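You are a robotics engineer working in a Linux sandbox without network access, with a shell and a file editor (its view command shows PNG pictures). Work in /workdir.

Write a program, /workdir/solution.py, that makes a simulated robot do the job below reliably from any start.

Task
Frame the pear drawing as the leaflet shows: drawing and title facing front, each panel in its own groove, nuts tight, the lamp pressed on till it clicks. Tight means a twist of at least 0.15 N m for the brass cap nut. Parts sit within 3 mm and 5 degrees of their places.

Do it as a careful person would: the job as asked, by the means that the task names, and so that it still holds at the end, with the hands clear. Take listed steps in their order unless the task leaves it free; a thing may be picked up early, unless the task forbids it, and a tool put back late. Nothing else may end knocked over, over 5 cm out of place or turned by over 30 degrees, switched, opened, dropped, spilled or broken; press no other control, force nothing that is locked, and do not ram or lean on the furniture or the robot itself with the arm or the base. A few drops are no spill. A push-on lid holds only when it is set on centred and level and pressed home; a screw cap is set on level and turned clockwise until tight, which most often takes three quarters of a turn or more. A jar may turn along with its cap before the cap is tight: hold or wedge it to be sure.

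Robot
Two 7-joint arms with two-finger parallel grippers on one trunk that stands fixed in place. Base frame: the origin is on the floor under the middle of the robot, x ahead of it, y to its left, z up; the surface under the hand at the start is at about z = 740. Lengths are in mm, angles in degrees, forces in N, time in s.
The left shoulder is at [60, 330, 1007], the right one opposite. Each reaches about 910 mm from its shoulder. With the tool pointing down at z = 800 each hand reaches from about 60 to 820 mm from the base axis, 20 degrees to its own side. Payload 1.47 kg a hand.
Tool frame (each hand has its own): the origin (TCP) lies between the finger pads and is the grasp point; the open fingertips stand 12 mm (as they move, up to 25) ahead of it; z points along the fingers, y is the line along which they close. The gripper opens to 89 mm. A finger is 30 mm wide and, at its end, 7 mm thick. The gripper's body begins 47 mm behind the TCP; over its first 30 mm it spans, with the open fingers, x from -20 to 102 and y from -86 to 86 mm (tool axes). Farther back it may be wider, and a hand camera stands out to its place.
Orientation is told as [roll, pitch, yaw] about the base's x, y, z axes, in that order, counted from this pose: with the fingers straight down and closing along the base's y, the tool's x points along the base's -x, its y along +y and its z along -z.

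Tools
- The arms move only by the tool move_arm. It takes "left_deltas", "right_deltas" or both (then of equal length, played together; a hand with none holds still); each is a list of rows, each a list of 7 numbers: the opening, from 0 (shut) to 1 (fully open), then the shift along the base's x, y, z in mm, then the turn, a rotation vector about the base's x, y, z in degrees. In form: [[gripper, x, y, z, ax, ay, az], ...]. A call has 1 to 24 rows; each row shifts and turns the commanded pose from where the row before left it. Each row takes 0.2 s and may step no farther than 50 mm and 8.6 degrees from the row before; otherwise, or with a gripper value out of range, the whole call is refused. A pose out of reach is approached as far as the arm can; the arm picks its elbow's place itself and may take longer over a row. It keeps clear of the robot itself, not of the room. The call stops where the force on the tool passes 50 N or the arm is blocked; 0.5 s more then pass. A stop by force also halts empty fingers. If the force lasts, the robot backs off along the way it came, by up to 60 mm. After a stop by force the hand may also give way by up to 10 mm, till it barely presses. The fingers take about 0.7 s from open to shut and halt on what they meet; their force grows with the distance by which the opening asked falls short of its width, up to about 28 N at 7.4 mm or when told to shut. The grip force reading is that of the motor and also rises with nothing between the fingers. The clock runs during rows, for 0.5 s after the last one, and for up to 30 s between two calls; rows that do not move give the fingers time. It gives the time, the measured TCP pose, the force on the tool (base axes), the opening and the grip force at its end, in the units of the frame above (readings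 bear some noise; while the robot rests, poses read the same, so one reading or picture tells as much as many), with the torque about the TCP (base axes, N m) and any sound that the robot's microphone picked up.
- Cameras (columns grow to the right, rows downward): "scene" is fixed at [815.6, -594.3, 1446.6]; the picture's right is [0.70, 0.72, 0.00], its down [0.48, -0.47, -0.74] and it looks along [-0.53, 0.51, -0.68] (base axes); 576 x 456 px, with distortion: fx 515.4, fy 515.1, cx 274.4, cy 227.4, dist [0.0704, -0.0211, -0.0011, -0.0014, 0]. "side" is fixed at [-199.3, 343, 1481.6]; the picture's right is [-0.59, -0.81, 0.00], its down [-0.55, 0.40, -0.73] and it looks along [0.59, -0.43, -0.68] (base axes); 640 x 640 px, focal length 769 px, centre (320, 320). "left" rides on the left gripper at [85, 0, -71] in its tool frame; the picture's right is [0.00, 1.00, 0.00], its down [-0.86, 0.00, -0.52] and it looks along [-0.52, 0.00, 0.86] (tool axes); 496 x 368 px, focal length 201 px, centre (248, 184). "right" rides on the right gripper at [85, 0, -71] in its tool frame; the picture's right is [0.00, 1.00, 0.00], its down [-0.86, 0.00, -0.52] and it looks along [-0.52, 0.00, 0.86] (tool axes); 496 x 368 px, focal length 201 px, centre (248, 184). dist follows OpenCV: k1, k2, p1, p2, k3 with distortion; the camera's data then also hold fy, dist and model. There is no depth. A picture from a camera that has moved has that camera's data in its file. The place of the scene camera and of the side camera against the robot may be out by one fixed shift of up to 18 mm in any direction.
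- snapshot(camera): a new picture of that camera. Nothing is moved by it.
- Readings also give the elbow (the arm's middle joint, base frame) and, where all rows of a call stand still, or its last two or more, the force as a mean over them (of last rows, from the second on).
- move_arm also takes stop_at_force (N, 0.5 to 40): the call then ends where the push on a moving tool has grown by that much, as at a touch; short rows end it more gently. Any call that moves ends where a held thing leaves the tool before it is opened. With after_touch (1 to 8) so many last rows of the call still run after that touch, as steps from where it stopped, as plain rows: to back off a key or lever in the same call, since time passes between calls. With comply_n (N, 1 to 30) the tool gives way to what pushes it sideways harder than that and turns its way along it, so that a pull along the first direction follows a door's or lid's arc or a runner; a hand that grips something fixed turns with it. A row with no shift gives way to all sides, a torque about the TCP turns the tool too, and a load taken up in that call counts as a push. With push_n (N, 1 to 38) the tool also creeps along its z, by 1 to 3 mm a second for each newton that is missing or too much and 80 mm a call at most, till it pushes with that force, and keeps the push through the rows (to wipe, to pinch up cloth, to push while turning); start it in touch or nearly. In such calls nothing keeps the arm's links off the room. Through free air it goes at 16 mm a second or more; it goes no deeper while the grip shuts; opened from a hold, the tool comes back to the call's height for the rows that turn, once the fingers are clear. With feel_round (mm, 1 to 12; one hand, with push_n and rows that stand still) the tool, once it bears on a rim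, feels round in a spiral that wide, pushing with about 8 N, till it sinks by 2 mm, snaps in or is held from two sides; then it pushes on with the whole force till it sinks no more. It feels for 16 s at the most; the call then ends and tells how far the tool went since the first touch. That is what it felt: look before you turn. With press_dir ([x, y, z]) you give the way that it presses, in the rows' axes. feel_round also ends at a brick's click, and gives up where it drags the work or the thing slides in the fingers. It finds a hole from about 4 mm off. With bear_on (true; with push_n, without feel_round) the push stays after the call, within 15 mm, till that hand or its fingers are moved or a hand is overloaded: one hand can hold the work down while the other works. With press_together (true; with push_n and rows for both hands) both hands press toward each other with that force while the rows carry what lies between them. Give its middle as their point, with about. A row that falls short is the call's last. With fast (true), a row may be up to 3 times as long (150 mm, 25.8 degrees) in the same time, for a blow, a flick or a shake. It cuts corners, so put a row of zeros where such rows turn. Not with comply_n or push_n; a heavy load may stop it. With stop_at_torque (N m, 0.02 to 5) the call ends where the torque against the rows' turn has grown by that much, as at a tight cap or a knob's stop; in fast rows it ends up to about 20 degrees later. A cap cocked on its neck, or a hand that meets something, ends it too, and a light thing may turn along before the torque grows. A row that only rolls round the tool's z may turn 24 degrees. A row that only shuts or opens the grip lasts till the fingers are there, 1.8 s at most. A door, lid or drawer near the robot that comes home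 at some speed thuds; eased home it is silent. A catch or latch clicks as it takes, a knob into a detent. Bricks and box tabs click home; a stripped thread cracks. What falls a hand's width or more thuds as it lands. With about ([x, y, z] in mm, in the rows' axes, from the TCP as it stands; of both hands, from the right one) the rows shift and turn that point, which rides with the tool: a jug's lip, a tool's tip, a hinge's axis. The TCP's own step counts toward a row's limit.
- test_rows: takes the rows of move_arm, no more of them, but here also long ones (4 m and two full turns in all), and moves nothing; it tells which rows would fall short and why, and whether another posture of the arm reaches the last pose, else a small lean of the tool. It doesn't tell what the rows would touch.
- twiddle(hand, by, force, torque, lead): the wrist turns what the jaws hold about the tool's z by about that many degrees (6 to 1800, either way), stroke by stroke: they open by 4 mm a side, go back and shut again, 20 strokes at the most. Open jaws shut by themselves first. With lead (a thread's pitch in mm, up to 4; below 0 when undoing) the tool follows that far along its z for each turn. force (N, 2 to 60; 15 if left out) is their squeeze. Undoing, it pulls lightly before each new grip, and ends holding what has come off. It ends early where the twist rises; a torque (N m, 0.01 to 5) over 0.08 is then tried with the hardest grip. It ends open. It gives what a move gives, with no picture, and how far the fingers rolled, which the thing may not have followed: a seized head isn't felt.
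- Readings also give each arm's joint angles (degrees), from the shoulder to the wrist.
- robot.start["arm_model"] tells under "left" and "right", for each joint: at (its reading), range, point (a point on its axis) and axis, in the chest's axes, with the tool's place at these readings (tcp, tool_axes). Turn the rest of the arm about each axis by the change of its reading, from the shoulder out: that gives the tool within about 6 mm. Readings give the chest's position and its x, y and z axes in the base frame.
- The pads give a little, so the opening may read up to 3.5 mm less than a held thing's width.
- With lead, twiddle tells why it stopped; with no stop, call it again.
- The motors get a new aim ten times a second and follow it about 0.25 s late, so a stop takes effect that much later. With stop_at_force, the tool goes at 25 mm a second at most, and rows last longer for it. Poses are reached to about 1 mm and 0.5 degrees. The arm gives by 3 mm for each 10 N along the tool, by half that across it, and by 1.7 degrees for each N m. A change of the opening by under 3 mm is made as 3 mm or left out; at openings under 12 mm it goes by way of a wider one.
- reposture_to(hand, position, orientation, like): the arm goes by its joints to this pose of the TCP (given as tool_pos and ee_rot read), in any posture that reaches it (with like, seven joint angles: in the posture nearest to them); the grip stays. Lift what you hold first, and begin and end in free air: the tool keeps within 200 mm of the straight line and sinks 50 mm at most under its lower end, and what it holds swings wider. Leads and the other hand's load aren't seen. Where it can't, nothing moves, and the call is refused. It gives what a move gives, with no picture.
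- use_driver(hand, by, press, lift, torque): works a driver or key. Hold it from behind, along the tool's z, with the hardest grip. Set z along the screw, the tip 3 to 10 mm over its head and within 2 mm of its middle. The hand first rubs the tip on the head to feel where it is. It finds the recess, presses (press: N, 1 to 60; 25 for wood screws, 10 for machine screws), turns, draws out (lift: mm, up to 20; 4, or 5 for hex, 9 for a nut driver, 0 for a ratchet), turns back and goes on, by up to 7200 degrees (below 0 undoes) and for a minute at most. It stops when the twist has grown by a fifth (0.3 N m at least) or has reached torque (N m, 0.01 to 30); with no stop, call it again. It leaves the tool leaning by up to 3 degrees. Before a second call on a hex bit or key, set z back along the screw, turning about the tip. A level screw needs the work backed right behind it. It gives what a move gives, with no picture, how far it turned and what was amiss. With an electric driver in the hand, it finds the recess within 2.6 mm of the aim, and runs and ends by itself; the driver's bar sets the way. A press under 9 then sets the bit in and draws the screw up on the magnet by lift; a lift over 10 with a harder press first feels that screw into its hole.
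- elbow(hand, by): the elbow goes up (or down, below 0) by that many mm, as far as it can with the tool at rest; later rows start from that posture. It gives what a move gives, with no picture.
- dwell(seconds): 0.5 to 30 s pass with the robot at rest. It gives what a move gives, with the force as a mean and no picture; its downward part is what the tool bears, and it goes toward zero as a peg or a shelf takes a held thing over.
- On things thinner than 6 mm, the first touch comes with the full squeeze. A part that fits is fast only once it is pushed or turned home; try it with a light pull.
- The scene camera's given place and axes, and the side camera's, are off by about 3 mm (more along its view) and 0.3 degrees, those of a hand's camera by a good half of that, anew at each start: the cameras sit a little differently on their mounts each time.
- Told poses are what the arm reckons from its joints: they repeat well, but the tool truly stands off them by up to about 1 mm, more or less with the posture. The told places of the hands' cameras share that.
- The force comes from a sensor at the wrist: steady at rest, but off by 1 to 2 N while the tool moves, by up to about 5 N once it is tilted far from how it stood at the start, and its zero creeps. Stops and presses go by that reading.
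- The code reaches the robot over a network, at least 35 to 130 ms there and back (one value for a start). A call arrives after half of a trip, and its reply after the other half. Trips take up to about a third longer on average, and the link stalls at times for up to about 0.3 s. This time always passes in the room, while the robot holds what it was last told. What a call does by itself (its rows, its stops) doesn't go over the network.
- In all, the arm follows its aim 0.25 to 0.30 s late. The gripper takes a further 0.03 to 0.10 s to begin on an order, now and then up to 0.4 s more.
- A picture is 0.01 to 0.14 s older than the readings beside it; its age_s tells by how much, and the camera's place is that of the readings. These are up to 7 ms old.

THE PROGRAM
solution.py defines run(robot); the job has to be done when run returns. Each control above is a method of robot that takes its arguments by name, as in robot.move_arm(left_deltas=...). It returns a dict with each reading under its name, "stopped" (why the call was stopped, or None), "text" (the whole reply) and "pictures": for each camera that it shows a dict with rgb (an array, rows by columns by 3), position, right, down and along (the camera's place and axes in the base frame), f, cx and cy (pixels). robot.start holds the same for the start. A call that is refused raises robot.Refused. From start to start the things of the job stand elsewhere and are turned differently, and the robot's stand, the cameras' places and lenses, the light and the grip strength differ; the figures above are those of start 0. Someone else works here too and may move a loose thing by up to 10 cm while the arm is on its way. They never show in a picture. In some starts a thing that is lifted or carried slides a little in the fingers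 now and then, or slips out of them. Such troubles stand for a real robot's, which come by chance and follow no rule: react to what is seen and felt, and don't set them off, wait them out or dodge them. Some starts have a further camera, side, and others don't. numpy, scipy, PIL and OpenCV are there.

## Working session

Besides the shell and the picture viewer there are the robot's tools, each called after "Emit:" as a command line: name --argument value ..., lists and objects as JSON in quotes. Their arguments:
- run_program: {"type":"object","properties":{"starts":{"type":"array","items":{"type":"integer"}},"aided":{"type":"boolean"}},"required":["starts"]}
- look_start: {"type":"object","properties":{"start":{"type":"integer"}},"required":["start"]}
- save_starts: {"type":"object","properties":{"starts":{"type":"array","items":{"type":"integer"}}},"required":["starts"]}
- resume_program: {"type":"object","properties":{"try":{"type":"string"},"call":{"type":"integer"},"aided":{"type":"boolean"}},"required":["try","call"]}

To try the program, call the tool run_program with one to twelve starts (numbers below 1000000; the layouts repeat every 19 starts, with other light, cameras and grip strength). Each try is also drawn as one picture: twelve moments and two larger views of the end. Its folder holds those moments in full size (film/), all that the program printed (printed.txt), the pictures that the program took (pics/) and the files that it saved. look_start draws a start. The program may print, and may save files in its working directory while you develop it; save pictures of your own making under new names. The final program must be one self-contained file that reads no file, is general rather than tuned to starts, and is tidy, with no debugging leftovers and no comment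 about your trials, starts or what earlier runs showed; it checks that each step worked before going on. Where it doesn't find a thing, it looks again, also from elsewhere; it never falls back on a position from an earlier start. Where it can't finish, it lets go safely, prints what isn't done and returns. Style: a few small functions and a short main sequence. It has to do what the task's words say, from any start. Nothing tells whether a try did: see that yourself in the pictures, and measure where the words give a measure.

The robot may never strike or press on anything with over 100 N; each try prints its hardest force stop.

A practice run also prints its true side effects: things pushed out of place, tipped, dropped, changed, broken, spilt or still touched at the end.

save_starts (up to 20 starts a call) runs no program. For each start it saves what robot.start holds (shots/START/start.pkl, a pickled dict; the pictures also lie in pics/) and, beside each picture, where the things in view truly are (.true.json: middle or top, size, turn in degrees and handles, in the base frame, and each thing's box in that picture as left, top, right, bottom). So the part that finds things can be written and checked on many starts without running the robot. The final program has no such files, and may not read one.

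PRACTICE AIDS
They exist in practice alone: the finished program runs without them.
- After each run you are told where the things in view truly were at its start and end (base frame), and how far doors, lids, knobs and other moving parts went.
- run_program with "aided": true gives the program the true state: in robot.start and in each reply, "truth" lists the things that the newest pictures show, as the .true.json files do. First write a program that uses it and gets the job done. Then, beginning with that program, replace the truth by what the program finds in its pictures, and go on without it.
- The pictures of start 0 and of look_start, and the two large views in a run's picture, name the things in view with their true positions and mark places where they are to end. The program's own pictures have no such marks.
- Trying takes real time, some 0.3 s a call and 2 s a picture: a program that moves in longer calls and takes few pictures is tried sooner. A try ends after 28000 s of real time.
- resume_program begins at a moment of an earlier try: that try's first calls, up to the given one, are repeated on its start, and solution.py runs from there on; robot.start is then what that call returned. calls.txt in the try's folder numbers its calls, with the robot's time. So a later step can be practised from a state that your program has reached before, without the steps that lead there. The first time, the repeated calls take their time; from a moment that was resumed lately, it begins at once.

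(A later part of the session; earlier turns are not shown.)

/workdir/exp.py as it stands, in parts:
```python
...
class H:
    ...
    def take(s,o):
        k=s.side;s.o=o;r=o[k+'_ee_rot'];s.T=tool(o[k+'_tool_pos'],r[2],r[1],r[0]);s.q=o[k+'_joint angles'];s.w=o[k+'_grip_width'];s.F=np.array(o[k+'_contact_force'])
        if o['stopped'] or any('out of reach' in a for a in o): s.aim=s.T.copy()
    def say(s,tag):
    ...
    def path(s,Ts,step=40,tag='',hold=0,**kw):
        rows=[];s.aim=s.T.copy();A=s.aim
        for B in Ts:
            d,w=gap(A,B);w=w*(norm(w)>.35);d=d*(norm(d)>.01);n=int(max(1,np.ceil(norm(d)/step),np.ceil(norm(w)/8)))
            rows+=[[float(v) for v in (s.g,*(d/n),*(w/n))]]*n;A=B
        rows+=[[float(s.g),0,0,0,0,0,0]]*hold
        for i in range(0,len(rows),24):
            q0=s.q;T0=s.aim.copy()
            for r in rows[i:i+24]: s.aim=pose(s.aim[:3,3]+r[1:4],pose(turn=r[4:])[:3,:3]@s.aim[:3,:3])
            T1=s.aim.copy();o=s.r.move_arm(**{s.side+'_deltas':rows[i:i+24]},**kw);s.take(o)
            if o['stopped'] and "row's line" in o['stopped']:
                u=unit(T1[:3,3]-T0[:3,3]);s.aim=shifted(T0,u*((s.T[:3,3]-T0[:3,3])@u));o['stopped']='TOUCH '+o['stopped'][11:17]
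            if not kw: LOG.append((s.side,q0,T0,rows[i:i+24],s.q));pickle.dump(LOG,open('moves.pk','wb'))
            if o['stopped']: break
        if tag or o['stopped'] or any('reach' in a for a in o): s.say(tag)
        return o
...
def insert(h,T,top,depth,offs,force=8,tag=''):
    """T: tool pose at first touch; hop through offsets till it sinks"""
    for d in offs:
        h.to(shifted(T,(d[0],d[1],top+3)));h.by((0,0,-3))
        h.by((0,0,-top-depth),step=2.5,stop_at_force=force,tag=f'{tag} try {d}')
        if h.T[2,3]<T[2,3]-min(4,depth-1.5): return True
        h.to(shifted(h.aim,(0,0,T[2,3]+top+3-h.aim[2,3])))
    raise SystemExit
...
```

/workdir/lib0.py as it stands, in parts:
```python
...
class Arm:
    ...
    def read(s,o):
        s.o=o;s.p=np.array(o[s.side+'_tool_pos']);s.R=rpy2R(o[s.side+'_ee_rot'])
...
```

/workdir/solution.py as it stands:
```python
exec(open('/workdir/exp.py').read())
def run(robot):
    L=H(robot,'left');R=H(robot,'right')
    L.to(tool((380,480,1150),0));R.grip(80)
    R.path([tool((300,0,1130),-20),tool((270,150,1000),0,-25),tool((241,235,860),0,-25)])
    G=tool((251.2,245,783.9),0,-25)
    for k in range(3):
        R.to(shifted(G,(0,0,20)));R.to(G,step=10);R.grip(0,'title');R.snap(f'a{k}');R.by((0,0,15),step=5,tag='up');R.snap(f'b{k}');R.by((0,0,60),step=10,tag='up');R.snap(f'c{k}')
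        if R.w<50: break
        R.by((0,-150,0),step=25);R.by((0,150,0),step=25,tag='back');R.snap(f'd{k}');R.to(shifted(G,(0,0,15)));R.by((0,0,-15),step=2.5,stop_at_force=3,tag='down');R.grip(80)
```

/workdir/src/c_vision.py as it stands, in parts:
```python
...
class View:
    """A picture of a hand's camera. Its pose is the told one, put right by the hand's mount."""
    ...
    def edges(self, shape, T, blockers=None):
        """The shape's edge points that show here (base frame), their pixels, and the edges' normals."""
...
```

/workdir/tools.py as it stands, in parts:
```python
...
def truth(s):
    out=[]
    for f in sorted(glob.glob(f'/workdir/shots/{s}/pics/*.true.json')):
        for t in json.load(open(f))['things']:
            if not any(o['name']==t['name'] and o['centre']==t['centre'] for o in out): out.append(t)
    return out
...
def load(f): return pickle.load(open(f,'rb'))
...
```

View /workdir/tmp/m1.png

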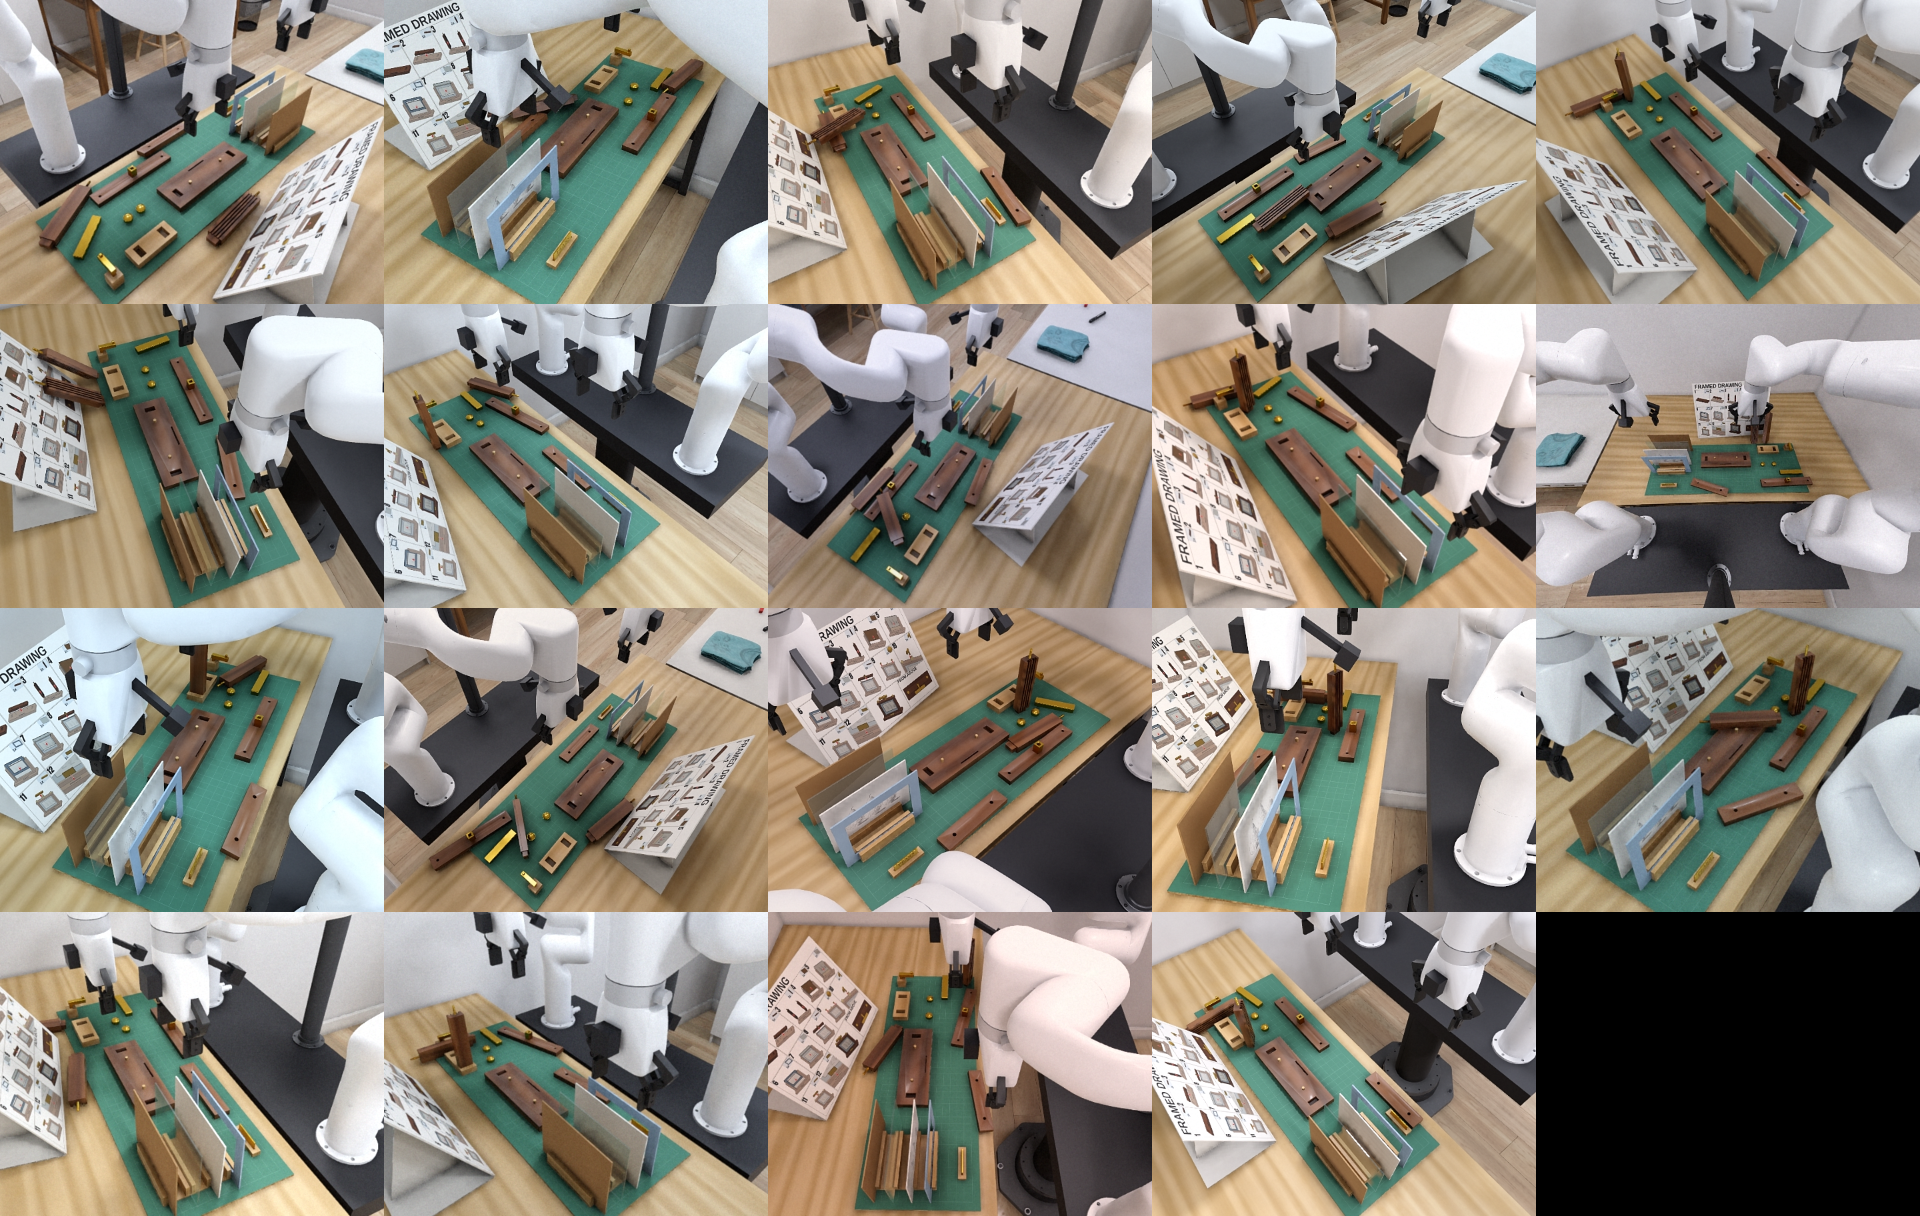

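```bash
cd /workdir && cp -r src tmp/src_old && rm src/* && cat > src/a_geom.py <<'E'
"""Frames the pear drawing: plinth, rail, posts, four panels, top rail, nuts, lamp arm, lamp, title.

Each part is found in the hand cameras' pictures by its known shape, gripped where the hand is free
both at its start and at its place, measured again in the fingers, and then felt into its seat.
Lengths are in mm, angles in degrees; poses are 4 x 4 matrices in the base frame.
"""
import itertools

import cv2
import numpy as np
from scipy import ndimage
from scipy.spatial.transform import Rotation


class Trouble(Exception):
    """A step did not go as it should."""


# ---------------------------------------------------------------- poses

X, Y, Z = np.eye(3)
inv = np.linalg.inv


def pose(p=(0, 0, 0), turn=(0, 0, 0)):
    """The pose at p, turned by a rotation vector or matrix."""
    T = np.eye(4)
    turn = np.asarray(turn, float)
    T[:3, :3] = turn if turn.ndim == 2 else cv2.Rodrigues(np.radians(turn))[0]
    T[:3, 3] = p
    return T


def aimed(p, z, y):
    """The pose at p with this z axis, and its y axis as near to y as it can be."""
    z = unit(np.asarray(z, float))
    x = unit(np.cross(y, z))
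    return pose(p, np.c_[x, np.cross(z, x), z])


def apply(T, points):
    return np.asarray(points, float) @ T[:3, :3].T + T[:3, 3]


def gap(A, B):
    """Shift and turn, in the base's axes, that lead from A to B."""
    turn = Rotation.from_matrix(B[..., :3, :3] @ np.swapaxes(A[..., :3, :3], -1, -2))
    return B[..., :3, 3] - A[..., :3, 3], turn.as_rotvec(degrees=True)


def norm(v):
    return np.linalg.norm(v, axis=-1)


def unit(v):
    return v / (norm(v)[..., None] + 1e-9)


def angle(a, b):
    return np.degrees(np.arccos(np.clip((unit(a) * unit(b)).sum(-1), -1, 1)))


# ---------------------------------------------------------------- boxes, as matrices that map the cube [-1, 1]^3

CUBE = np.array(list(itertools.product((-1, 1), repeat=3)), float)
SIDE_PAIRS = np.array(list(itertools.combinations(range(6), 2))).T
NO_BOXES = np.zeros((0, 4, 4))


def span(middle, width):
    return middle - width / 2, middle + width / 2


def box(x, y, z):
    """Each argument is a span, or a width about zero."""
    lo, hi = np.array([span(0, a) if np.isscalar(a) else a for a in (x, y, z)], float).T
    return pose((lo + hi) / 2, np.diag(np.abs(hi - lo) / 2))


def grown(boxes, by):
    boxes = np.array(boxes)
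    boxes[..., :3, :3] *= 1 + by / np.linalg.norm(boxes[..., :3, :3], axis=-2, keepdims=True)
    return boxes


def separation(sets, boxes, reach=40.0):
    """For each set of boxes (n x m), its distance from the other boxes: below 0 inside, at most reach."""
    spread = np.abs(sets[:, :, None, :3, :3]).sum(-1) + np.abs(boxes[:, :3, :3]).sum(-1) + reach
    n, m, k = np.nonzero((np.abs(sets[:, :, None, :3, 3] - boxes[:, :3, 3]) < spread).all(-1))
    a, b = sets[n, m, :3], boxes[k, :3]
    sides = np.concatenate([a[..., :3], b[..., :3]], 2)
    axes = unit(np.cross(sides[..., SIDE_PAIRS[0]], sides[..., SIDE_PAIRS[1]], axis=1).transpose(0, 2, 1) + 1e-3)
    gaps = np.abs(axes @ (a - b)[..., 3:])[..., 0] - np.abs(axes @ sides).sum(2)
    least = np.full(len(sets), reach)
    np.minimum.at(least, n, gaps.max(1, initial=-1e9))
    return least


def in_boxes(points, boxes):
    """The points in the coordinates of each box (boxes x 3 x points)."""
    return (inv(boxes) @ np.c_[points, np.ones(len(points))].T)[:, :3]


def within(points, boxes):
    return (np.abs(in_boxes(points, boxes)) < 1).all(1).any(0)


def hidden(points, eye, boxes):
    """Which of the points lie behind a box, seen from eye."""
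    local = in_boxes(np.vstack([points, eye]), boxes).astype(np.float32)
    start, ray = local[..., :-1], local[..., -1:] - local[..., :-1]
    ray[ray == 0] = 1e-9
    middle, half = -start / ray, np.abs(1 / ray)
    enter, leave = (middle - half).max(1), (middle + half).min(1)
    return ((enter < leave) & (leave > 0) & (enter < 1)).any(0)


def box_edges(b):
    pairs = [(p, q) for p, q in itertools.combinations(CUBE, 2) if np.count_nonzero(p - q) == 1]
    return list(apply(b, pairs))


def rim(x, y, z):
    """The four edges of a level rectangle."""
    return [edge for edge in box_edges(box(x, y, (z - 1, z))) if edge[:, 2].min() > z - 0.5]


def circle(x, y, z, radius, sides=16):
    a = np.linspace(0, 2 * np.pi, sides, endpoint=False)
    return np.c_[x + radius * np.cos(a), y + radius * np.sin(a), np.full(sides, z)]


def loop(points):
    return list(np.stack([points, np.roll(points, 1, 0)], 1))


def turned(x, y, profile):
    """Points on an upright turned body; the profile lists (radius, z)."""
    return np.vstack([circle(x, y, z, radius, 24) for radius, z in profile])


def dotted(lines, spacing):
    """Points spaced along the lines, and the lines' directions there."""
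    lines = np.reshape(lines, (-1, 2, 3))
    along = lines[:, 1] - lines[:, 0]
    counts = np.maximum(1, norm(along) // spacing).astype(int)
    k = np.repeat(np.arange(len(lines)), counts)
    share = (np.arange(len(k)) - np.repeat(np.cumsum(counts) - counts, counts) + 1) / (counts[k] + 1)
    return lines[k, 0] + share[:, None] * along[k], unit(along[k])


class Shape:
    """Boxes, further lines drawn on them, and round bodies."""

    def __init__(self, boxes, lines=(), rounds=(), spacing=3.0):
        self.rounds, self.spacing = rounds, spacing
        self.blocks = np.reshape(boxes, (-1, 4, 4))
        self.boxes = np.array(list(boxes) + [box(*zip(r.min(0), r.max(0))) for r in rounds])
        self.corners = np.vstack([apply(b, CUBE) for b in self.boxes])
        self.middle = self.boxes[0, :3, 3]
        self.dots = dotted([edge for b in boxes for edge in box_edges(b)] + list(lines), spacing)

    def outline(self, eye):
        """Points on the edges that show from eye, and the edges' directions."""
        lines = []
        for points in self.rounds:
            seen = apply(inv(aimed(eye, points.mean(0) - eye, (0.3, 0.5, 0.7))), points)
            hull = cv2.convexHull((1000 * seen[:, :2] / seen[:, 2:]).astype(np.float32), returnPoints=False)
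            lines += loop(points[hull[:, 0]])
        points, along = map(np.vstack, zip(self.dots, dotted(lines, self.spacing)))
        seen = ~hidden(points, eye, grown(self.blocks, -0.15))
        return points[seen], along[seen]


class Thing:
    """A shape with a name and a pose (None while it isn't known)."""

    def __init__(self, name, shape, at=None):
        self.name, self.shape, self.pose = name, shape, at

    @property
    def boxes(self):
        return self.pose @ self.shape.boxes

    @property
    def middle(self):
        return apply(self.pose, self.shape.middle)
E
cat > src/b_kit.py <<'E'


# ---------------------------------------------------------------- the kit's shapes

# The plinth's frame (middle of its underside, x toward the back) is the frame of the whole board.
DOWELS = [turned(5, y, [(4, 22), (4, 31)]) for y in (-60, 60)]
PLINTH = Shape([box(90, 270, (0, 22))], rim(span(5, 28), span(106, 14), 22) + rim(span(5, 28), span(-106, 14), 22)
               + rim(span(-31, 4), 61, 22), DOWELS)
MAT = Shape([box((-185, 115), 800, (-6, 0))], spacing=8)
TABLE = box((-500, 700), 1600, (-100, -6))
RACK_SLOTS = (68, 23, -22, -63)
HOLDERS = Shape([box((-80, 85), span(285, 112), (0, 30)), box(span(-140, 22), span(290, 80), (0, 14)),
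                 box(span(65, 46), span(-240, 100), (0, 20)), box(span(75, 28), span(-355, 28), (0, 30))])
LEAFLET = Shape([pose((0, 0, -6), (0, 30, 0)) @ box((0, 3), 420, (0, 305))], spacing=8)

SHORT_RAIL = Shape([box(40, 189, (0, 16))], loop(circle(0, 60, 16, 4.3, 8)) + loop(circle(0, -60, 16, 4.3, 8)))
LONG_RAIL = Shape([box(40, 248, (0, 16)), box(18, 18, (16, 42))],
                  loop(circle(0, 106, 16, 3.2, 8)) + loop(circle(0, -106, 16, 3.2, 8)))
# A post stands on its tenon, with its grooves toward +y.
GROOVES = (11.25, 3.75, -3.75, -11.25)
POST = Shape([box(40, 22, (14, 179)), box(27.4, 13.4, (0, 14))], rounds=[turned(0, 0, [(2.5, 179), (2.5, 206)])])
PANEL = Shape([box(3, 200, (0, 148))])
NUT = Shape([], rounds=[turned(0, 0, [(11.8, 0), (11.8, 11), (10, 15), (6, 18.6), (2, 20)])])
LAMP_ARM = Shape([box((-45, 6), 12, (37, 49)), box(8, 8, (0, 37)), box(span(-39, 6), 6, (49, 57))], spacing=1.5)
LAMP = Shape([box(22, 110, (0, 16))], spacing=2)
TITLE = Shape([box(3, 60, (0, 26))], spacing=1.5)


# ---------------------------------------------------------------- the hand's shape (tool frame)

FULL_OPENING = 88.7
CAMERA = aimed((85, 0, -71), (-0.515, 0, 0.857), (-0.857, 0, -0.515))
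CAMERA_BOXES = np.array([box((68, 110), 36, (-112, -62)), box((36, 72), 18, (-140, -96))])


def fingertip(width):
    """How far the fingertips stand ahead of the TCP."""
    return np.sqrt(55 ** 2 - (width / 2 - 9) ** 2) - 30


def gripper_boxes(width):
    w, tip = width / 2, fingertip(width)
    finger = [box(30, (w, w + 7), (tip - 38, tip)), box(18, (w + 7, w + 12), (tip - 38, tip - 7)),
              box(34, (w + 2, w + 23), (tip - 54, tip - 36)), box(30, (w + 5, w + 34), (tip - 68, tip - 52)),
              box(24, (w + 10, w / 2 + 64), (-92, tip - 66))]
    body = [box(54, 104, (-90, -47)), box(76, 104, (-150, -90)), box((-58, -30), 34, (-130, -88))]
    return np.concatenate([finger, np.diag([1, -1, 1, 1]) @ finger, body])


def hand_boxes(width):
    return np.concatenate([gripper_boxes(width), CAMERA_BOXES])
E
cat > src/d_arm.py <<'E'


# ---------------------------------------------------------------- arms

def tool_pose(reply, side):
    turn = Rotation.from_euler("xyz", reply[side + "_ee_rot"], degrees=True).as_matrix()
    return pose(reply[side + "_tool_pos"], turn @ np.diag([-1.0, 1, -1]))


class Arm:
    """One arm's kinematics; works on whole batches of postures (n x 7)."""

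    def __init__(self, start, side):
        model = start["arm_model"][side]
        chest = pose(start["chest position"], np.transpose(start["chest axes"]))
        self.at, self.range = np.array(model["at"]), np.array(model["range"])
        self.points, self.axes = apply(chest, model["point"]), unit(np.array(model["axis"]) @ chest[:3, :3].T)
        self.cross = np.cross(np.eye(3), self.axes[:, None])
        self.tool = chest @ pose(model["tcp"], Rotation.from_matrix(np.transpose(model["tool_axes"])).as_matrix())
        self.shoulder = self.points[1]
        self.column = pose(self.shoulder) @ box(110, 110, (-300, 70))
        bones = [(self.points[1], self.points[3], self.axes[3], 110, 130), (self.points[3], self.points[5], self.axes[3], 110, 150),
                 (self.points[5], self.points[6] - 97 * self.tool[:3, 2], self.axes[5], 100, 140),
                 (self.points[6] - 97 * self.tool[:3, 2], self.points[6] - 45 * self.tool[:3, 2], self.axes[5], 90, 90)]
        self.bones = np.array([aimed(a, b - a, y) @ box(deep, wide, (-45, norm(b - a) + 45))
                               for a, b, y, deep, wide in bones])

    def links(self, q):
        """How each link has moved since the start."""
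        a = np.radians(q - self.at)[..., None, None]
        links = np.tile(np.eye(4), (len(q), 7, 1, 1))
        links[..., :3, :3] += np.sin(a) * self.cross + (1 - np.cos(a)) * (self.cross @ self.cross)
        links[..., :3, 3] = self.points - (links[..., :3, :3] @ self.points[..., None])[..., 0]
        for j in range(1, 7):
            links[:, j] = links[:, j - 1] @ links[:, j]
        return links

    def tools(self, q):
        return self.links(q)[:, 6] @ self.tool

    def boxes(self, q):
        """Upper arm, forearm and the two parts of the wrist."""
        return self.links(q)[:, [2, 4, 5, 5]] @ self.bones

    def slack(self, q):
        """How far the joints are from their ends, and the elbow from stretched."""
        return np.minimum(np.minimum(q - self.range[:, 0], self.range[:, 1] - q).min(-1), (q[..., 3] - 20) / 2)

    def solve(self, targets, q, rounds=4, swing=None):
        """The postures nearest to q that put the tool at the targets, and by how much they miss.

        With swing, the upper arm's roll is drawn toward that angle as well."""
        q = np.array(np.broadcast_to(q, (len(targets), 7)), float)
        for left in range(rounds, -1, -1):
            links = self.links(q)
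            T = links[:, 6] @ self.tool
            shift, turn = gap(T, targets)
            error = np.c_[shift, 300 * np.radians(turn)]
            if not left:
                return q, norm(error)
            axes = (links[..., :3, :3] @ self.axes[..., None])[..., 0]
            points = (links[..., :3, :3] @ self.points[..., None])[..., 0] + links[..., :3, 3]
            J = np.concatenate([np.cross(axes, T[:, None, :3, 3] - points), 300 * axes], 2)
            drift = np.zeros_like(q)
            if swing is not None and left > 3:
                drift[:, 2] = np.radians(np.clip(swing - q[:, 2], -25, 25))
            error = error * np.minimum(1, 150 / (norm(error)[:, None] + 1e-9)) - (drift[:, None] @ J)[:, 0]
            step = J @ np.linalg.solve(J.transpose(0, 2, 1) @ J + 100 * np.eye(6), error[..., None])
            q += np.degrees(step[..., 0] + drift)

    def postures(self, targets, swing=0):
        """Elbow-up postures for the targets, and by how much they miss."""
        q = np.tile([0, 0, 0, 110, 0, 70, 0.0], (len(targets), 1))
        ahead = self.tools(q[:1])[0, :2, 3] - self.shoulder[:2]
        wrist = (targets[:, :3, 3] - 200 * targets[:, :3, 2] - self.shoulder)[:, :2]
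        q[:, 0] = np.degrees(np.angle((wrist @ (1, 1j)) / (ahead @ (1, 1j)))) * self.axes[0, 2]
        R = self.tools(q)[:, :3, :3].transpose(0, 2, 1) @ targets[:, :3, :3]
        roll = np.degrees(np.arctan2(R[:, 1, 0] - R[:, 0, 1], R[:, 0, 0] + R[:, 1, 1]))
        q[:, 6] = roll * np.sign(self.axes[6] @ self.tool[:3, 2])
        q, miss = self.solve(targets, q, 16, swing)
        q[:, ::2] = (q[:, ::2] + 180) % 360 - 180
        return q, miss

    def track(self, paths, q):
        """The postures in which the controller follows each path (n x m poses) from q, and the worst miss."""
        postures, misses = [], []
        for targets in np.swapaxes(paths, 0, 1):
            q, miss = self.solve(targets, q)
            postures.append(q)
            misses.append(miss)
        return np.stack(postures, 1), np.max(misses, 0)
E
cat > dev.py <<'E'
import sys,glob,pickle,time
sys.path.insert(0,'/workdir')
for _f in sorted(glob.glob('/workdir/src/*.py')): exec(compile(open(_f).read(),_f,'exec'))
from tools import load,montage,truth,lastrun
np.set_printoptions(precision=2,suppress=True,linewidth=200)
def tool(p,yaw=0,pitch=0,roll=0): return pose(p,Rotation.from_euler('xyz',[roll,pitch,yaw],degrees=True).as_matrix()@np.diag([-1.,1,-1]))
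class FakeHand:
    def __init__(s,side='right'): s.mount=pose();s.side=side
def mkview(c,h):
    h.pose=c['tcp'];h.width=c['w'];return View(c,h)
COLS=[(255,255,0),(255,0,255),(0,255,255),(0,0,255),(255,100,0),(255,255,255),(0,255,0),(0,128,255)]
def overlay(v,items,s=2,blockers=NO_BOXES,crop=None):
    im=cv2.resize(np.clip(v.image[...,::-1],0,255).astype(np.uint8),None,fx=s,fy=s,interpolation=cv2.INTER_CUBIC)
    for k,t in enumerate(items):
        sh,T=(t.shape,t.pose) if isinstance(t,Thing) else t
        if T is None: continue
        for x,y in (v.edges(sh,T,blockers)[1]+.5)*s-.5: cv2.circle(im,(int(x+.5),int(y+.5)),0 if s<3 else 1,COLS[k%8],-1)
    return im if crop is None else im[int(crop[1]*s):int(crop[3]*s),int(crop[0]*s):int(crop[2]*s)]
def pr(T): return None if T is None else np.r_[T[:3,3],gap(pose(),T)[1]].round(1).tolist()
def plinth_at(s): return np.array([t['centre'][:2] for t in truth(s%19) if 'plinth' in t['name']][0]+[746])
E
cat > tmp/t1.py <<'E'
exec(open('/workdir/dev.py').read())
for st in (16,0):
  s=load(f'shots/{st}/start.pkl')
  for k in ('left','right'):
    A=Arm(s,k);print(pr(A.tool),pr(tool_pose(s,k)))
    Ts=np.array([tool(p,y,pt) for p,y,pt in [((400,0,800),90,0),((400,0,800),-90,0),((400,0,800),180,0),((400,0,800),0,-45),((660,0,1100),90,0),((660,0,1100),-90,0),((251,295,784),0,-25),((251,245,784),0,-25),((301,395,784),0,-25)]])
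    t=time.time();q,m=A.postures(Ts);print(time.time()-t);print(np.c_[q,m,A.slack(q)].round(0))
E
python tmp/t1.py
```

```text
[433.5, 311.8, 1031.2, 0.0, 179.9, -0.1] [433.6, 312.1, 1031.2, 0.0, 179.9, 0.0]
0.004542827606201172
[[  44.   16.   -0.  127.   -0.   37.  -46.    0.   54.]
 [  44.   16.    0.  127.   -0.   37.  134.    0.   41.]
 [  44.   16.    0.  127.   -0.   37.   44.    0.   54.]
 [  54.   13.    0.  139.  -94.   35.  -42.    0.   42.]
 [  29.   63.    0.   -0.   -0.  117.  -61.   60.  -10.]
 [  29.   56.    0.   13.   -0.  111.  119.   50.   -4.]
 [ -13.  -32.    1.  182. -136.   -8.  -54.    1.   -1.]
 [  30.  -68.   -0.  201.  -28.   28. -128.    0.  -20.]
 [  10.  -27.  -25.  190.   26.  -11.  138.    0.   -9.]]
[376.1, -108.9, 1085.7, 0.0, -180.0, 0.0] [376.1, -108.6, 1085.8, 0.0, 180.0, 0.0]
0.004111528396606445
[[ 44.  16.  -0. 127.   0.  37. 134.   0.  41.]
 [ 44.  16.  -0. 127.   0.  37. -46.   0.  54.]
 [ 44.  16.  -0. 127.   0.  37.  44.   0.  54.]
 [ 54.  13.   0. 139. -94.  35. -42.   0.  42.]
 [ 29.   7.   0. 104.  -0.  67. 119. 191.  42.]
 [ 29.   8.   0. 101.  -0.  69. -61. 186.  41.]
 [ 80.  46.  -0.  84. -33.  50. -79.   0.  32.]
 [ 78.  37.  -0.  99. -36.  45. -75.   0.  39.]
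 [ 80.  77.  -6.  29. -20.  70. -95.  14.   5.]]
[420.3, 193.8, 1056.0, -0.1, 180.0, -0.0] [420.3, 194.0, 1056.2, 0.2, -180.0, -0.0]
0.004344940185546875
[[  44.   16.   -0.  127.   -0.   37.  -46.    0.   54.]
 [  44.   16.   -0.  127.   -0.   37.  134.    0.   41.]
 [  44.   16.   -0.  127.   -0.   37.   44.    0.   54.]
 [  54.   13.    0.  139.  -94.   35.  -42.    0.   42.]
 [  29.   50.    0.   23.   -0.  106.  -61.   48.    2.]
 [  29.   85.    0.  -41.   -0.  135.  119.  142.  -38.]
 [ -12.  -31.    2.  181. -138.   -8.  -51.    1.   -0.]
 [  30.  -69.   -1.  201.  -27.   28. -128.    0.  -20.]
 [  10.  -27.  -25.  190.   26.  -11.  138.    0.   -9.]]
[438.6, -147.3, 993.6, -0.2, -179.9, -0.1] [438.7, -147.4, 993.6, -0.2, -179.9, -0.2]
0.0041522979736328125
[[ 44.  16.   0. 127.  -0.  37. 134.   0.  41.]
 [ 44.  16.  -0. 127.  -0.  37. -46.   0.  54.]
 [ 44.  16.   0. 127.  -0.  37.  44.   0.  54.]
 [ 54.  13.   0. 139. -94.  35. -42.   0.  42.]
 [ 29.  68.  -0.  -8.   0. 120. 119.  70. -14.]
 [ 29.  57.  -0.  11.   0. 112. -61.  51.  -4.]
 [ 80.  46.  -0.  84. -33.  50. -79.   0.  32.]
 [ 78.  37.  -0.  99. -36.  45. -75.   0.  39.]
 [ 79.  79.  -5.  24. -20.  72. -96.  13.   2.]]
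```

```bash
cd /workdir && cat > src/c_vision.py <<'E'


# ---------------------------------------------------------------- fitting shapes to pictures

class View:
    """A picture of a hand's camera. Its pose is the told one, put right by the hand's mount."""

    def __init__(self, picture, hand, robot_boxes):
        axes = np.c_[picture["right"], picture["down"], picture["along"]]
        self.told = pose(picture["position"], Rotation.from_matrix(axes).as_matrix())
        self.hand, self.robot_boxes = hand, robot_boxes
        self.f, self.centre = picture["f"], np.array([picture["cx"], picture["cy"]]) - 0.5
        self.image = cv2.GaussianBlur(picture["rgb"].astype(np.float32), (0, 0), 0.6)
        self.size = np.array(self.image.shape[1::-1])

    @property
    def pose(self):
        return self.told @ self.hand.mount

    @property
    def eye(self):
        return self.pose[:3, 3]

    def project(self, points):
        T = self.pose
        p = (points - T[:3, 3]) @ T[:3, :3]
        return self.centre + self.f * p[..., :2] / np.maximum(p[..., 2:], 1e-3)

    def inside(self, pixels):
        return ((pixels > 3) & (pixels < self.size - 4)).all(-1)

    def shows(self, points, blockers=NO_BOXES):
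        return self.inside(self.project(points)) & ~hidden(points, self.eye, np.vstack([self.robot_boxes, blockers]))

    def sample(self, image, points):
        """The image's values at these points."""
        column, row = np.moveaxis(np.clip(self.project(points) + 0.5, 0, self.size - 1).astype(int), -1, 0)
        return image[row, column]

    def cover(self, boxes):
        """Which pixels the boxes cover."""
        mask = np.zeros(self.image.shape[:2], np.uint8)
        for b in boxes:
            points = apply(b, np.vstack([CUBE, dotted(box_edges(pose()), 0.2)[0]]))
            pixels = self.project(points[(points - self.eye) @ self.pose[:3, 2] > 10])
            if len(pixels):
                cv2.fillConvexPoly(mask, cv2.convexHull(np.round(pixels).astype(np.int32)), 1)
        return mask > 0

    def edges(self, shape, T, blockers=NO_BOXES):
        """The shape's edge points that show here (base frame), their pixels, and the edges' normals."""
        points, along = shape.outline(apply(inv(T), self.eye))
        points, along = apply(T, points), along @ T[:3, :3].T
        ok = self.shows(points, blockers)
        pixels = self.project(points[ok])
        tangent = unit(self.project(points[ok] + along[ok]) - pixels)
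        return points[ok], pixels, tangent[:, ::-1] * (1, -1)

    def steps(self, pixels, normals, reach):
        """How far along each normal the picture's nearest clear edge lies, and a weight for its contrast."""
        if not len(pixels):
            return np.zeros(0), np.zeros(0)
        at = np.arange(-reach - 1.5, reach + 1.6, 0.5)
        line = pixels[:, None] + at[:, None] * normals[:, None]
        tangent = normals[:, None, ::-1] * (1, -1)
        colour = sum(cv2.remap(self.image, (line + k * tangent).astype(np.float32), None, cv2.INTER_LINEAR,
                               borderMode=cv2.BORDER_REPLICATE) for k in (-1.2, 0, 1.2)) / 3
        slope = norm(colour[:, 2:] - colour[:, :-2]) / np.sqrt(colour[:, 1:-1].mean(2) / 100 + 0.1)
        before, here, after, at = slope[:, :-2], slope[:, 1:-1], slope[:, 2:], at[2:-2]
        peak = (here >= before) & (here >= after)
        best = np.arange(len(here)), np.argmax(peak * np.sqrt(here) * np.exp(-(at / reach) ** 2), 1)
        a, b, c = before[best], here[best], after[best]
        offset = at[best[1]] + np.clip(0.25 * (a - c) / np.minimum(a - 2 * b + c, -1e-6), -0.5, 0.5)
        return offset, peak[best] * np.clip((b - 3) / 10, 0, 1)

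    def pull(self, points, normals):
        """How the pixels move along the normals as the points move (per mm, base axes)."""
        R = self.pose[:3, :3]
        p = (points - self.eye) @ R
        return self.f / p[:, 2:] * np.c_[normals, -(normals * p[:, :2]).sum(1) / p[:, 2]] @ R.T


def twist_rows(points, pull, frame):
    """The pulls per mm of shift and per degree of turn, in the axes of frame and about its origin."""
    R = frame[:3, :3]
    return np.c_[pull @ R, np.radians(np.cross(points - frame[:3, 3], pull) @ R)]


def robust_step(rows, offsets, weights, reach, sigma, so_far):
    """The least-squares step that closes the offsets, outliers faded, with a prior of sigma on the total."""
    step, stiffness = np.zeros(rows.shape[1]), np.asarray(sigma, float) ** -2.0
    for spread in (0.8, 0.5, 0.35, 0.25, 0.25):
        w = weights / (1 + ((offsets - rows @ step) / (spread * reach)) ** 2) ** 2 / (0.6 * reach) ** 2
        step = np.linalg.solve(rows.T @ (rows * w[:, None]) + np.diag(stiffness),
                               rows.T @ (w * offsets) - stiffness * so_far)
    return step


def fit(jobs, views, blockers=NO_BOXES, reaches=(5, 3, 2, 1.5, 1.5), slack=0.1, mounts=False):
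    """The poses at which the shapes' edges lie on those of the pictures.

    A job is (shape, pose, sigma, frame): sigma tells how far the shape may shift and turn in that frame.
    Each camera may stand off by slack; with mounts, how the cameras sit on the hands is found as well."""
    hands = list(dict.fromkeys(view.hand for view in views)) if mounts else []
    sigma = np.concatenate([job[2] for job in jobs] + [[1.5] * 3 + [0.2] * 3] * len(hands) + [[slack] * 3] * len(views))
    total, poses = np.zeros(len(sigma)), [job[1] for job in jobs]
    for reach in reaches:
        for k, hand in enumerate(hands, len(jobs)):
            hand.mount = pose(*total[6 * k:6 * k + 6].reshape(2, 3))
        found = []
        for (j, (shape, _, _, frame)), (k, view) in itertools.product(enumerate(jobs), enumerate(views)):
            own = slice(len(sigma) - 3 * k - 3, len(sigma) - 3 * k)
            others = [T @ job[0].boxes for i, (job, T) in enumerate(zip(jobs, poses)) if i != j]
            before = grown(np.vstack([blockers] + others), -0.3)
            points, pixels, normals = view.edges(shape, pose(total[own]) @ poses[j], before)
            pull, rows = view.pull(points, normals), np.zeros((len(points), len(sigma)))
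            rows[:, 6 * j:6 * j + 6], rows[:, own] = twist_rows(points, pull, frame), pull
            if mounts:
                mount = 6 * (len(jobs) + hands.index(view.hand))
                rows[:, mount:mount + 6] = -twist_rows(points, pull, view.pose)
            found.append((rows, *view.steps(pixels, normals, reach)))
        total += robust_step(*map(np.concatenate, zip(*found)), reach, sigma, total)
        poses = [frame @ pose(*total[6 * j:6 * j + 6].reshape(2, 3)) @ inv(frame) @ T
                 for j, (_, T, _, frame) in enumerate(jobs)]
    return poses


def fit_one(shape, T, sigma, views, blockers=NO_BOXES, reaches=(5, 3, 2, 1.5)):
    """As fit, for one shape that may shift and turn in the base's axes."""
    return fit([(shape, T, sigma, pose(apply(T, shape.middle)))], views, blockers, reaches)[0]


def support(shape, T, views, blockers=NO_BOXES):
    """The share of the shape's visible edge points that lie on an edge of the pictures."""
    hits = []
    for view in views:
        offset, weight = view.steps(*view.edges(shape, T, blockers)[1:], 1.5)
        hits.append(weight * np.exp(-(offset / 0.9) ** 2))
    hits = np.concatenate(hits)
    return hits.sum() / (len(hits) + 10)
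E
cat > src/e_hand.py <<'E'


# ---------------------------------------------------------------- hands

ROOM = 25  # the distance that a travelling hand likes to keep


class Hand:
    """One arm with its gripper and camera, and what it holds."""

    def __init__(self, robot, side, scene):
        self.robot, self.side, self.scene = robot, side, scene
        self.arm, self.other = Arm(robot.start, side), None
        self.mount, self.opening = pose(), FULL_OPENING
        self.load = self.hold = None  # the thing in the fingers, and its pose in the tool's frame
        self.read(robot.start)

    def read(self, reply):
        self.pose, self.width = tool_pose(reply, self.side), reply[self.side + "_grip_width"]
        self.q, self.force = np.array(reply[self.side + "_joint angles"]), np.array(reply[self.side + "_contact_force"])
        if self.load:
            self.load.pose = self.pose @ self.hold

    def call(self, control, **arguments):
        reply = getattr(self.robot, control)(**arguments)
        self.read(reply)
        if self.load and self.width < 1:
            name, self.load.pose, self.load = self.load.name, None, None
            raise Trouble(f"the {name} slipped out of the fingers")
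        return reply

    def move(self, poses, step=30, **options):
        """Goes through the poses on straight lines; only a touch that was asked for may stop it."""
        rows = []
        for A, B in zip([self.pose] + list(poses), poses):
            shift, turn = gap(A, B)
            turn *= len(poses) > 1 or norm(turn) > 0.35
            n = int(max(norm(shift) / step, norm(turn) / 8.5)) + 1
            rows += [[self.opening / FULL_OPENING] + np.r_[shift / n, turn / n].round(3).tolist()] * n
        for k in range(0, len(rows), 24):
            reply = self.call("move_arm", **{self.side + "_deltas": rows[k:k + 24]}, **options)
            if reply["stopped"] and "row's line" in reply["stopped"]:
                break
            if reply["stopped"] or any("out of reach" in key for key in reply):
                raise Trouble(f"the {self.side} hand didn't get through: {reply['stopped'] or 'out of reach'}")
        return reply

    def grip(self, opening):
        self.opening = float(np.clip(opening, 0, FULL_OPENING))
        self.call("move_arm", **{self.side + "_deltas": [[self.opening / FULL_OPENING] + [0] * 6]})

    def snap(self):
        picture = self.robot.snapshot(camera=self.side)["pictures"][self.side]
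        return View(picture, self, np.vstack([grown(self.pose @ gripper_boxes(self.width), 1.5), self.other.body()]))

    def carried(self):
        """The boxes that move with the tool, in its frame."""
        return np.vstack([hand_boxes(self.width)] + ([self.hold @ self.load.shape.boxes] if self.load else []))

    def body(self):
        return np.vstack([self.pose @ hand_boxes(self.width), self.arm.boxes(self.q[None])[0], [self.arm.column]])

    def obstacles(self, but=()):
        return np.vstack([self.scene.boxes([self.load, *but]), [self.arm.column, self.other.arm.column]])

    def clearance(self, q, carried, obstacles):
        """For each posture, how free it is of the obstacles (mm) and of the joints' ends (4 for a degree)."""
        flat = q.reshape(-1, 7)
        sets = np.concatenate([self.arm.tools(flat)[:, None] @ carried, self.arm.boxes(flat)[:, 1:]], 1)
        return np.minimum(separation(sets, obstacles, ROOM), 4 * self.arm.slack(flat)).reshape(q.shape[:-1])

    def postures(self, paths, carried, obstacles):
        """For each path (n x m poses): the best posture to begin it in, and the least clearance on the way."""
        best, starts = np.full(len(paths), -99.0), np.zeros((len(paths), 7))
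        for swing in (0, 40, -40):
            k = np.flatnonzero(best < 3)
            if len(k):
                q, miss = self.arm.track(paths[k], self.arm.postures(paths[k, 0], swing)[0])
                free = np.where(miss < 1, self.clearance(q, carried, obstacles).min(1), -99)
                better = free > best[k]
                best[k[better]], starts[k[better]] = free[better], q[better, 0]
        return starts, best

    def route(self, goal, q_goal, obstacles):
        """Postures to pass on straight joint lines to the goal, or None."""
        ends, carried = np.array([self.pose, goal]), self.carried()
        q_ends = np.array([self.arm.solve(ends[:1], self.q)[0][0], q_goal])
        free_ends = self.clearance(q_ends, carried, obstacles)
        inward = unit((self.arm.shoulder - ends[:, :3, 3]) * (1, 1, 0))
        top = ends[:, 2, 3].max()
        lifts = [(0, 0), (50, 50)] + [top + up - ends[:, 2, 3] for up in (0, 50, 100, 160, 230, 300)]
        vias = [pose(lift[k] * Z + back * inward[k]) @ ends[k] for lift in lifts for back in (0, 110) for k in (0, 1)]
        vias = self.arm.solve(np.array(vias), np.tile(q_ends, (len(vias) // 2, 1)), 8)[0].reshape(-1, 2, 7)
        at = np.r_[np.linspace(0, 1, 10), np.linspace(1, 2, 24), np.linspace(2, 3, 10)]
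        blend, random = np.maximum(0, 1 - np.abs(at[:, None] - range(4))), np.random.default_rng(0)
        for tries_left in range(14, -1, -1):
            routes = np.array([[q_ends[0], *pair, q_ends[1]] for pair in vias])
            q = blend @ routes
            free, tips = self.clearance(q, carried, obstacles), self.arm.tools(q.reshape(-1, 7))[:, :3, 3]
            ramp = (free_ends + 0.25 * norm(tips[:, None] - ends[:, :3, 3])).min(1).reshape(free.shape)
            lack = np.maximum(0, np.minimum(ROOM, ramp) - free)
            k = np.argmin(norm(np.diff(routes, axis=1)).sum(1) + 10 * lack.max(1) + lack.sum(1))
            if lack[k].max() < 6 or not tries_left and free[k].min() > min(6, *free_ends) - 2:
                return routes[k]
            vias = vias[k] + random.normal(size=(24, 2, 7)) * np.linspace(0, 16, 24)[:, None, None]
        return None

    def travel(self, goal, q_goal=None, then=()):
        """Goes to the goal clear of everything, in a posture from which it can go on through then."""
        onward = np.array([[goal, *then]])
        if q_goal is None:
            q_goal = self.postures(onward, self.carried(), self.obstacles())[0][0]
        reached = self.arm.track(onward, q_goal)[0][0]
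        if self.clearance(reached, self.carried(), self.other.body()).min() < ROOM:
            self.other.park()
        obstacles = np.vstack([self.obstacles(), grown(self.other.body(), 10)])
        route = self.route(goal, q_goal, obstacles)
        if route is None:
            if not self.other.park():
                raise Trouble(f"the {self.side} hand finds no way")
            return self.travel(goal, q_goal, then)
        path = self.rows(route)
        q, miss = self.arm.track(np.array([[*path, *then]]), route[0])
        arm_free = self.clearance(q[0], NO_BOXES, obstacles).min()
        if miss[0] < 2 and arm_free > min(15, self.clearance(np.r_[route, reached], NO_BOXES, obstacles).min()) - 3:
            return self.move(path)
        for T, q in zip(self.arm.tools(route[1:]), route[1:]):
            if np.abs(q - self.q).max() > 3:
                turn = Rotation.from_matrix(T[:3, :3] @ np.diag([-1.0, 1, -1])).as_euler("xyz", degrees=True)
                self.call("reposture_to", hand=self.side, position=T[:3, 3].tolist(), orientation=turn.tolist(), like=q.tolist())
        return self.move([goal])

    def rows(self, route):
        """The tool's poses along a route, a row apart."""
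        fine = np.vstack([np.linspace(a, b, 60) for a, b in zip(route, route[1:])])
        tools = self.arm.tools(fine)
        shift, turn = gap(tools[:-1], tools[1:])
        clock = np.r_[0, np.cumsum(np.max([norm(shift) / 28, norm(turn) / 8, np.abs(np.diff(fine, axis=0)).max(1) / 9], 0))]
        ticks = np.linspace(0, clock[-1], int(clock[-1]) + 2)[1:]
        return self.arm.tools(np.transpose([np.interp(ticks, clock, joint) for joint in fine.T]))

    def park(self):
        """Goes out of the other hand's way; tells whether it had to move."""
        outward = np.sign(self.arm.shoulder[1])
        rest = aimed(self.arm.shoulder + (250, 110 * outward, 130), -Z, -outward * X)
        if norm(gap(self.pose, rest)[0]) < 20:
            return False
        self.travel(rest)
        return True


def look(hands, target, eyes):
    """A picture of the target from one of the eyes, the earlier the better; None where no hand gets there."""
    options = []
    for hand in hands:
        cameras = [aimed(eye, target - eye, (np.cos(a), np.sin(a), 0.01)) @ pose(turn=(-8, 0, 0))
                   for eye in eyes for a in np.radians(np.arange(0, 360, 30))]
        tools, rank = cameras @ inv(CAMERA), np.repeat(range(len(eyes)), 12)
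        tools, rank = tools[tools[:, 2, 2] < -0.2], rank[tools[:, 2, 2] < -0.2]
        obstacles = np.vstack([hand.obstacles()] + ([hand.other.body()] if hand.other.load else []))
        q, free = hand.postures(tools[:, None], hand.carried(), obstacles)
        cost = norm(q - hand.q) + 2 * np.abs(q[:, 2]) + 40 * rank + 8 * (ROOM - free)
        options += [(cost[k], hand, tools[k], q[k]) for k in np.flatnonzero(free > 12)]
    if not options:
        return None
    _, hand, goal, q = min(options, key=lambda option: option[0])
    hand.travel(goal, q)
    return hand.snap()
E
cat > tmp/t1.py <<'E'
exec(open('/workdir/dev.py').read())
s=load(f'shots/16/start.pkl');A=Arm(s,'right')
q=np.tile([0,0,0,0,0,70,0.],(8,1));q[:,3]=[0,10,20,25,30,40,50,60]
L=A.links(q);print(norm((L[:,4]@np.r_[A.points[5],1])[:,:3]-A.shoulder))
print(CAMERA)
E
python tmp/t1.py
```

```text
[636.02 644.77 648.64 648.74 647.61 641.69 630.91 615.37]
[[  0.    -0.86  -0.52  85.  ]
 [  1.     0.     0.     0.  ]
 [  0.    -0.52   0.86 -71.  ]
 [  0.     0.     0.     1.  ]]
```

```bash
cd /workdir && cat > src/f_scene.py <<'E'


# ---------------------------------------------------------------- finding things

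class Scene:
    """What is known of the things on the table."""

    def __init__(self):
        self.board = None
        self.things = []

    def boxes(self, but=()):
        return np.array([box((170, 1200), 2000, (700, 1010))])


def find_board(views):
    """The board's rough pose: where a rectangle of the mat's size is greenest."""
    best = (-1, None)
    u, v = np.meshgrid(np.arange(-450, 451, 5), np.arange(-700, 701, 5), indexing="ij")
    grid = np.stack([u, v, 0 * u], -1)
    greens = [np.where(view.cover(view.robot_boxes), -1, np.log((view.image[..., 1] + 10) / (view.image[..., 0] + 10)))
              for view in views]
    for yaw in range(-20, 21, 2):
        centre = pose((500, 0, 746), yaw * Z)
        points = apply(centre, grid)
        green = np.max([np.where(view.inside(view.project(points)), view.sample(image, points), -1)
                        for view, image in zip(views, greens)], 0)
        score = cv2.blur(np.clip(green - np.median(green[green > -1]), 0.15, 0.45), (161, 61)) - 0.15
        k = np.unravel_index(score.argmax(), score.shape)
        if score[k] > best[0]:
            best = score[k], centre @ pose(grid[k] - MAT.middle * (1, 1, 0))
    return best[1] if best[0] > 0.12 else None


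def survey(hands, board):
    """Pictures of the whole board from all round."""
    spots = [(-200, 330), (-200, -30), (-200, -470), (-30, -250), (130, -470), (130, -130), (130, 130), (0, 420)]
    views = []
    for x, y in spots:
        target = apply(board, (0.4 * x, 0.75 * y - 10, 0))
        eyes = [apply(board, (x - back, y, 410 + up)) for back in (0, 50, 100, 150) for up in (0, 40)]
        views.append(look(hands, target, eyes))
    return [view for view in views if view]
E
cat > build.py <<'E'
import glob,sys
src=''.join(open(f).read() for f in sorted(glob.glob('/workdir/src/*.py')))
if len(sys.argv)>1: src+='\n'+open(sys.argv[1]).read()
open('/workdir/solution.py','w').write(src)
E
cat > tmp/collect.py <<'E'
import pickle,time
def log(*a):
    with open('log.txt','a') as f: print(*a,file=f)
_vi=View.__init__
def _init(s,picture,hand,rb): _vi(s,picture,hand,rb);s.raw=(picture,hand.side,rb)
View.__init__=_init
_call=Hand.call
def _c(s,control,**a):
    r=_call(s,control,**a);log(s.side[0],control,r['clock'],s.pose[:3,3].round(),s.q.round());return r
Hand.call=_c
def run(robot):
    scene=Scene();hands=[Hand(robot,k,scene) for k in('left','right')]
    hands[0].other,hands[1].other=hands[1],hands[0]
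    for h in hands: h.move([pose(max(0,1080-h.pose[2,3])*Z)@h.pose])
    views=[look([h],np.array([500,y*.5,746]),[np.array([420,y,1270])]) for h,y in zip(hands,(260,-260))]
    board=find_board(views);log(board[:3].round(2).tolist())
    views+=survey(hands,board)
    pickle.dump([v.raw for v in views],open('survey.pk','wb'))
E
python build.py tmp/collect.py
```

```text
(no output)
```

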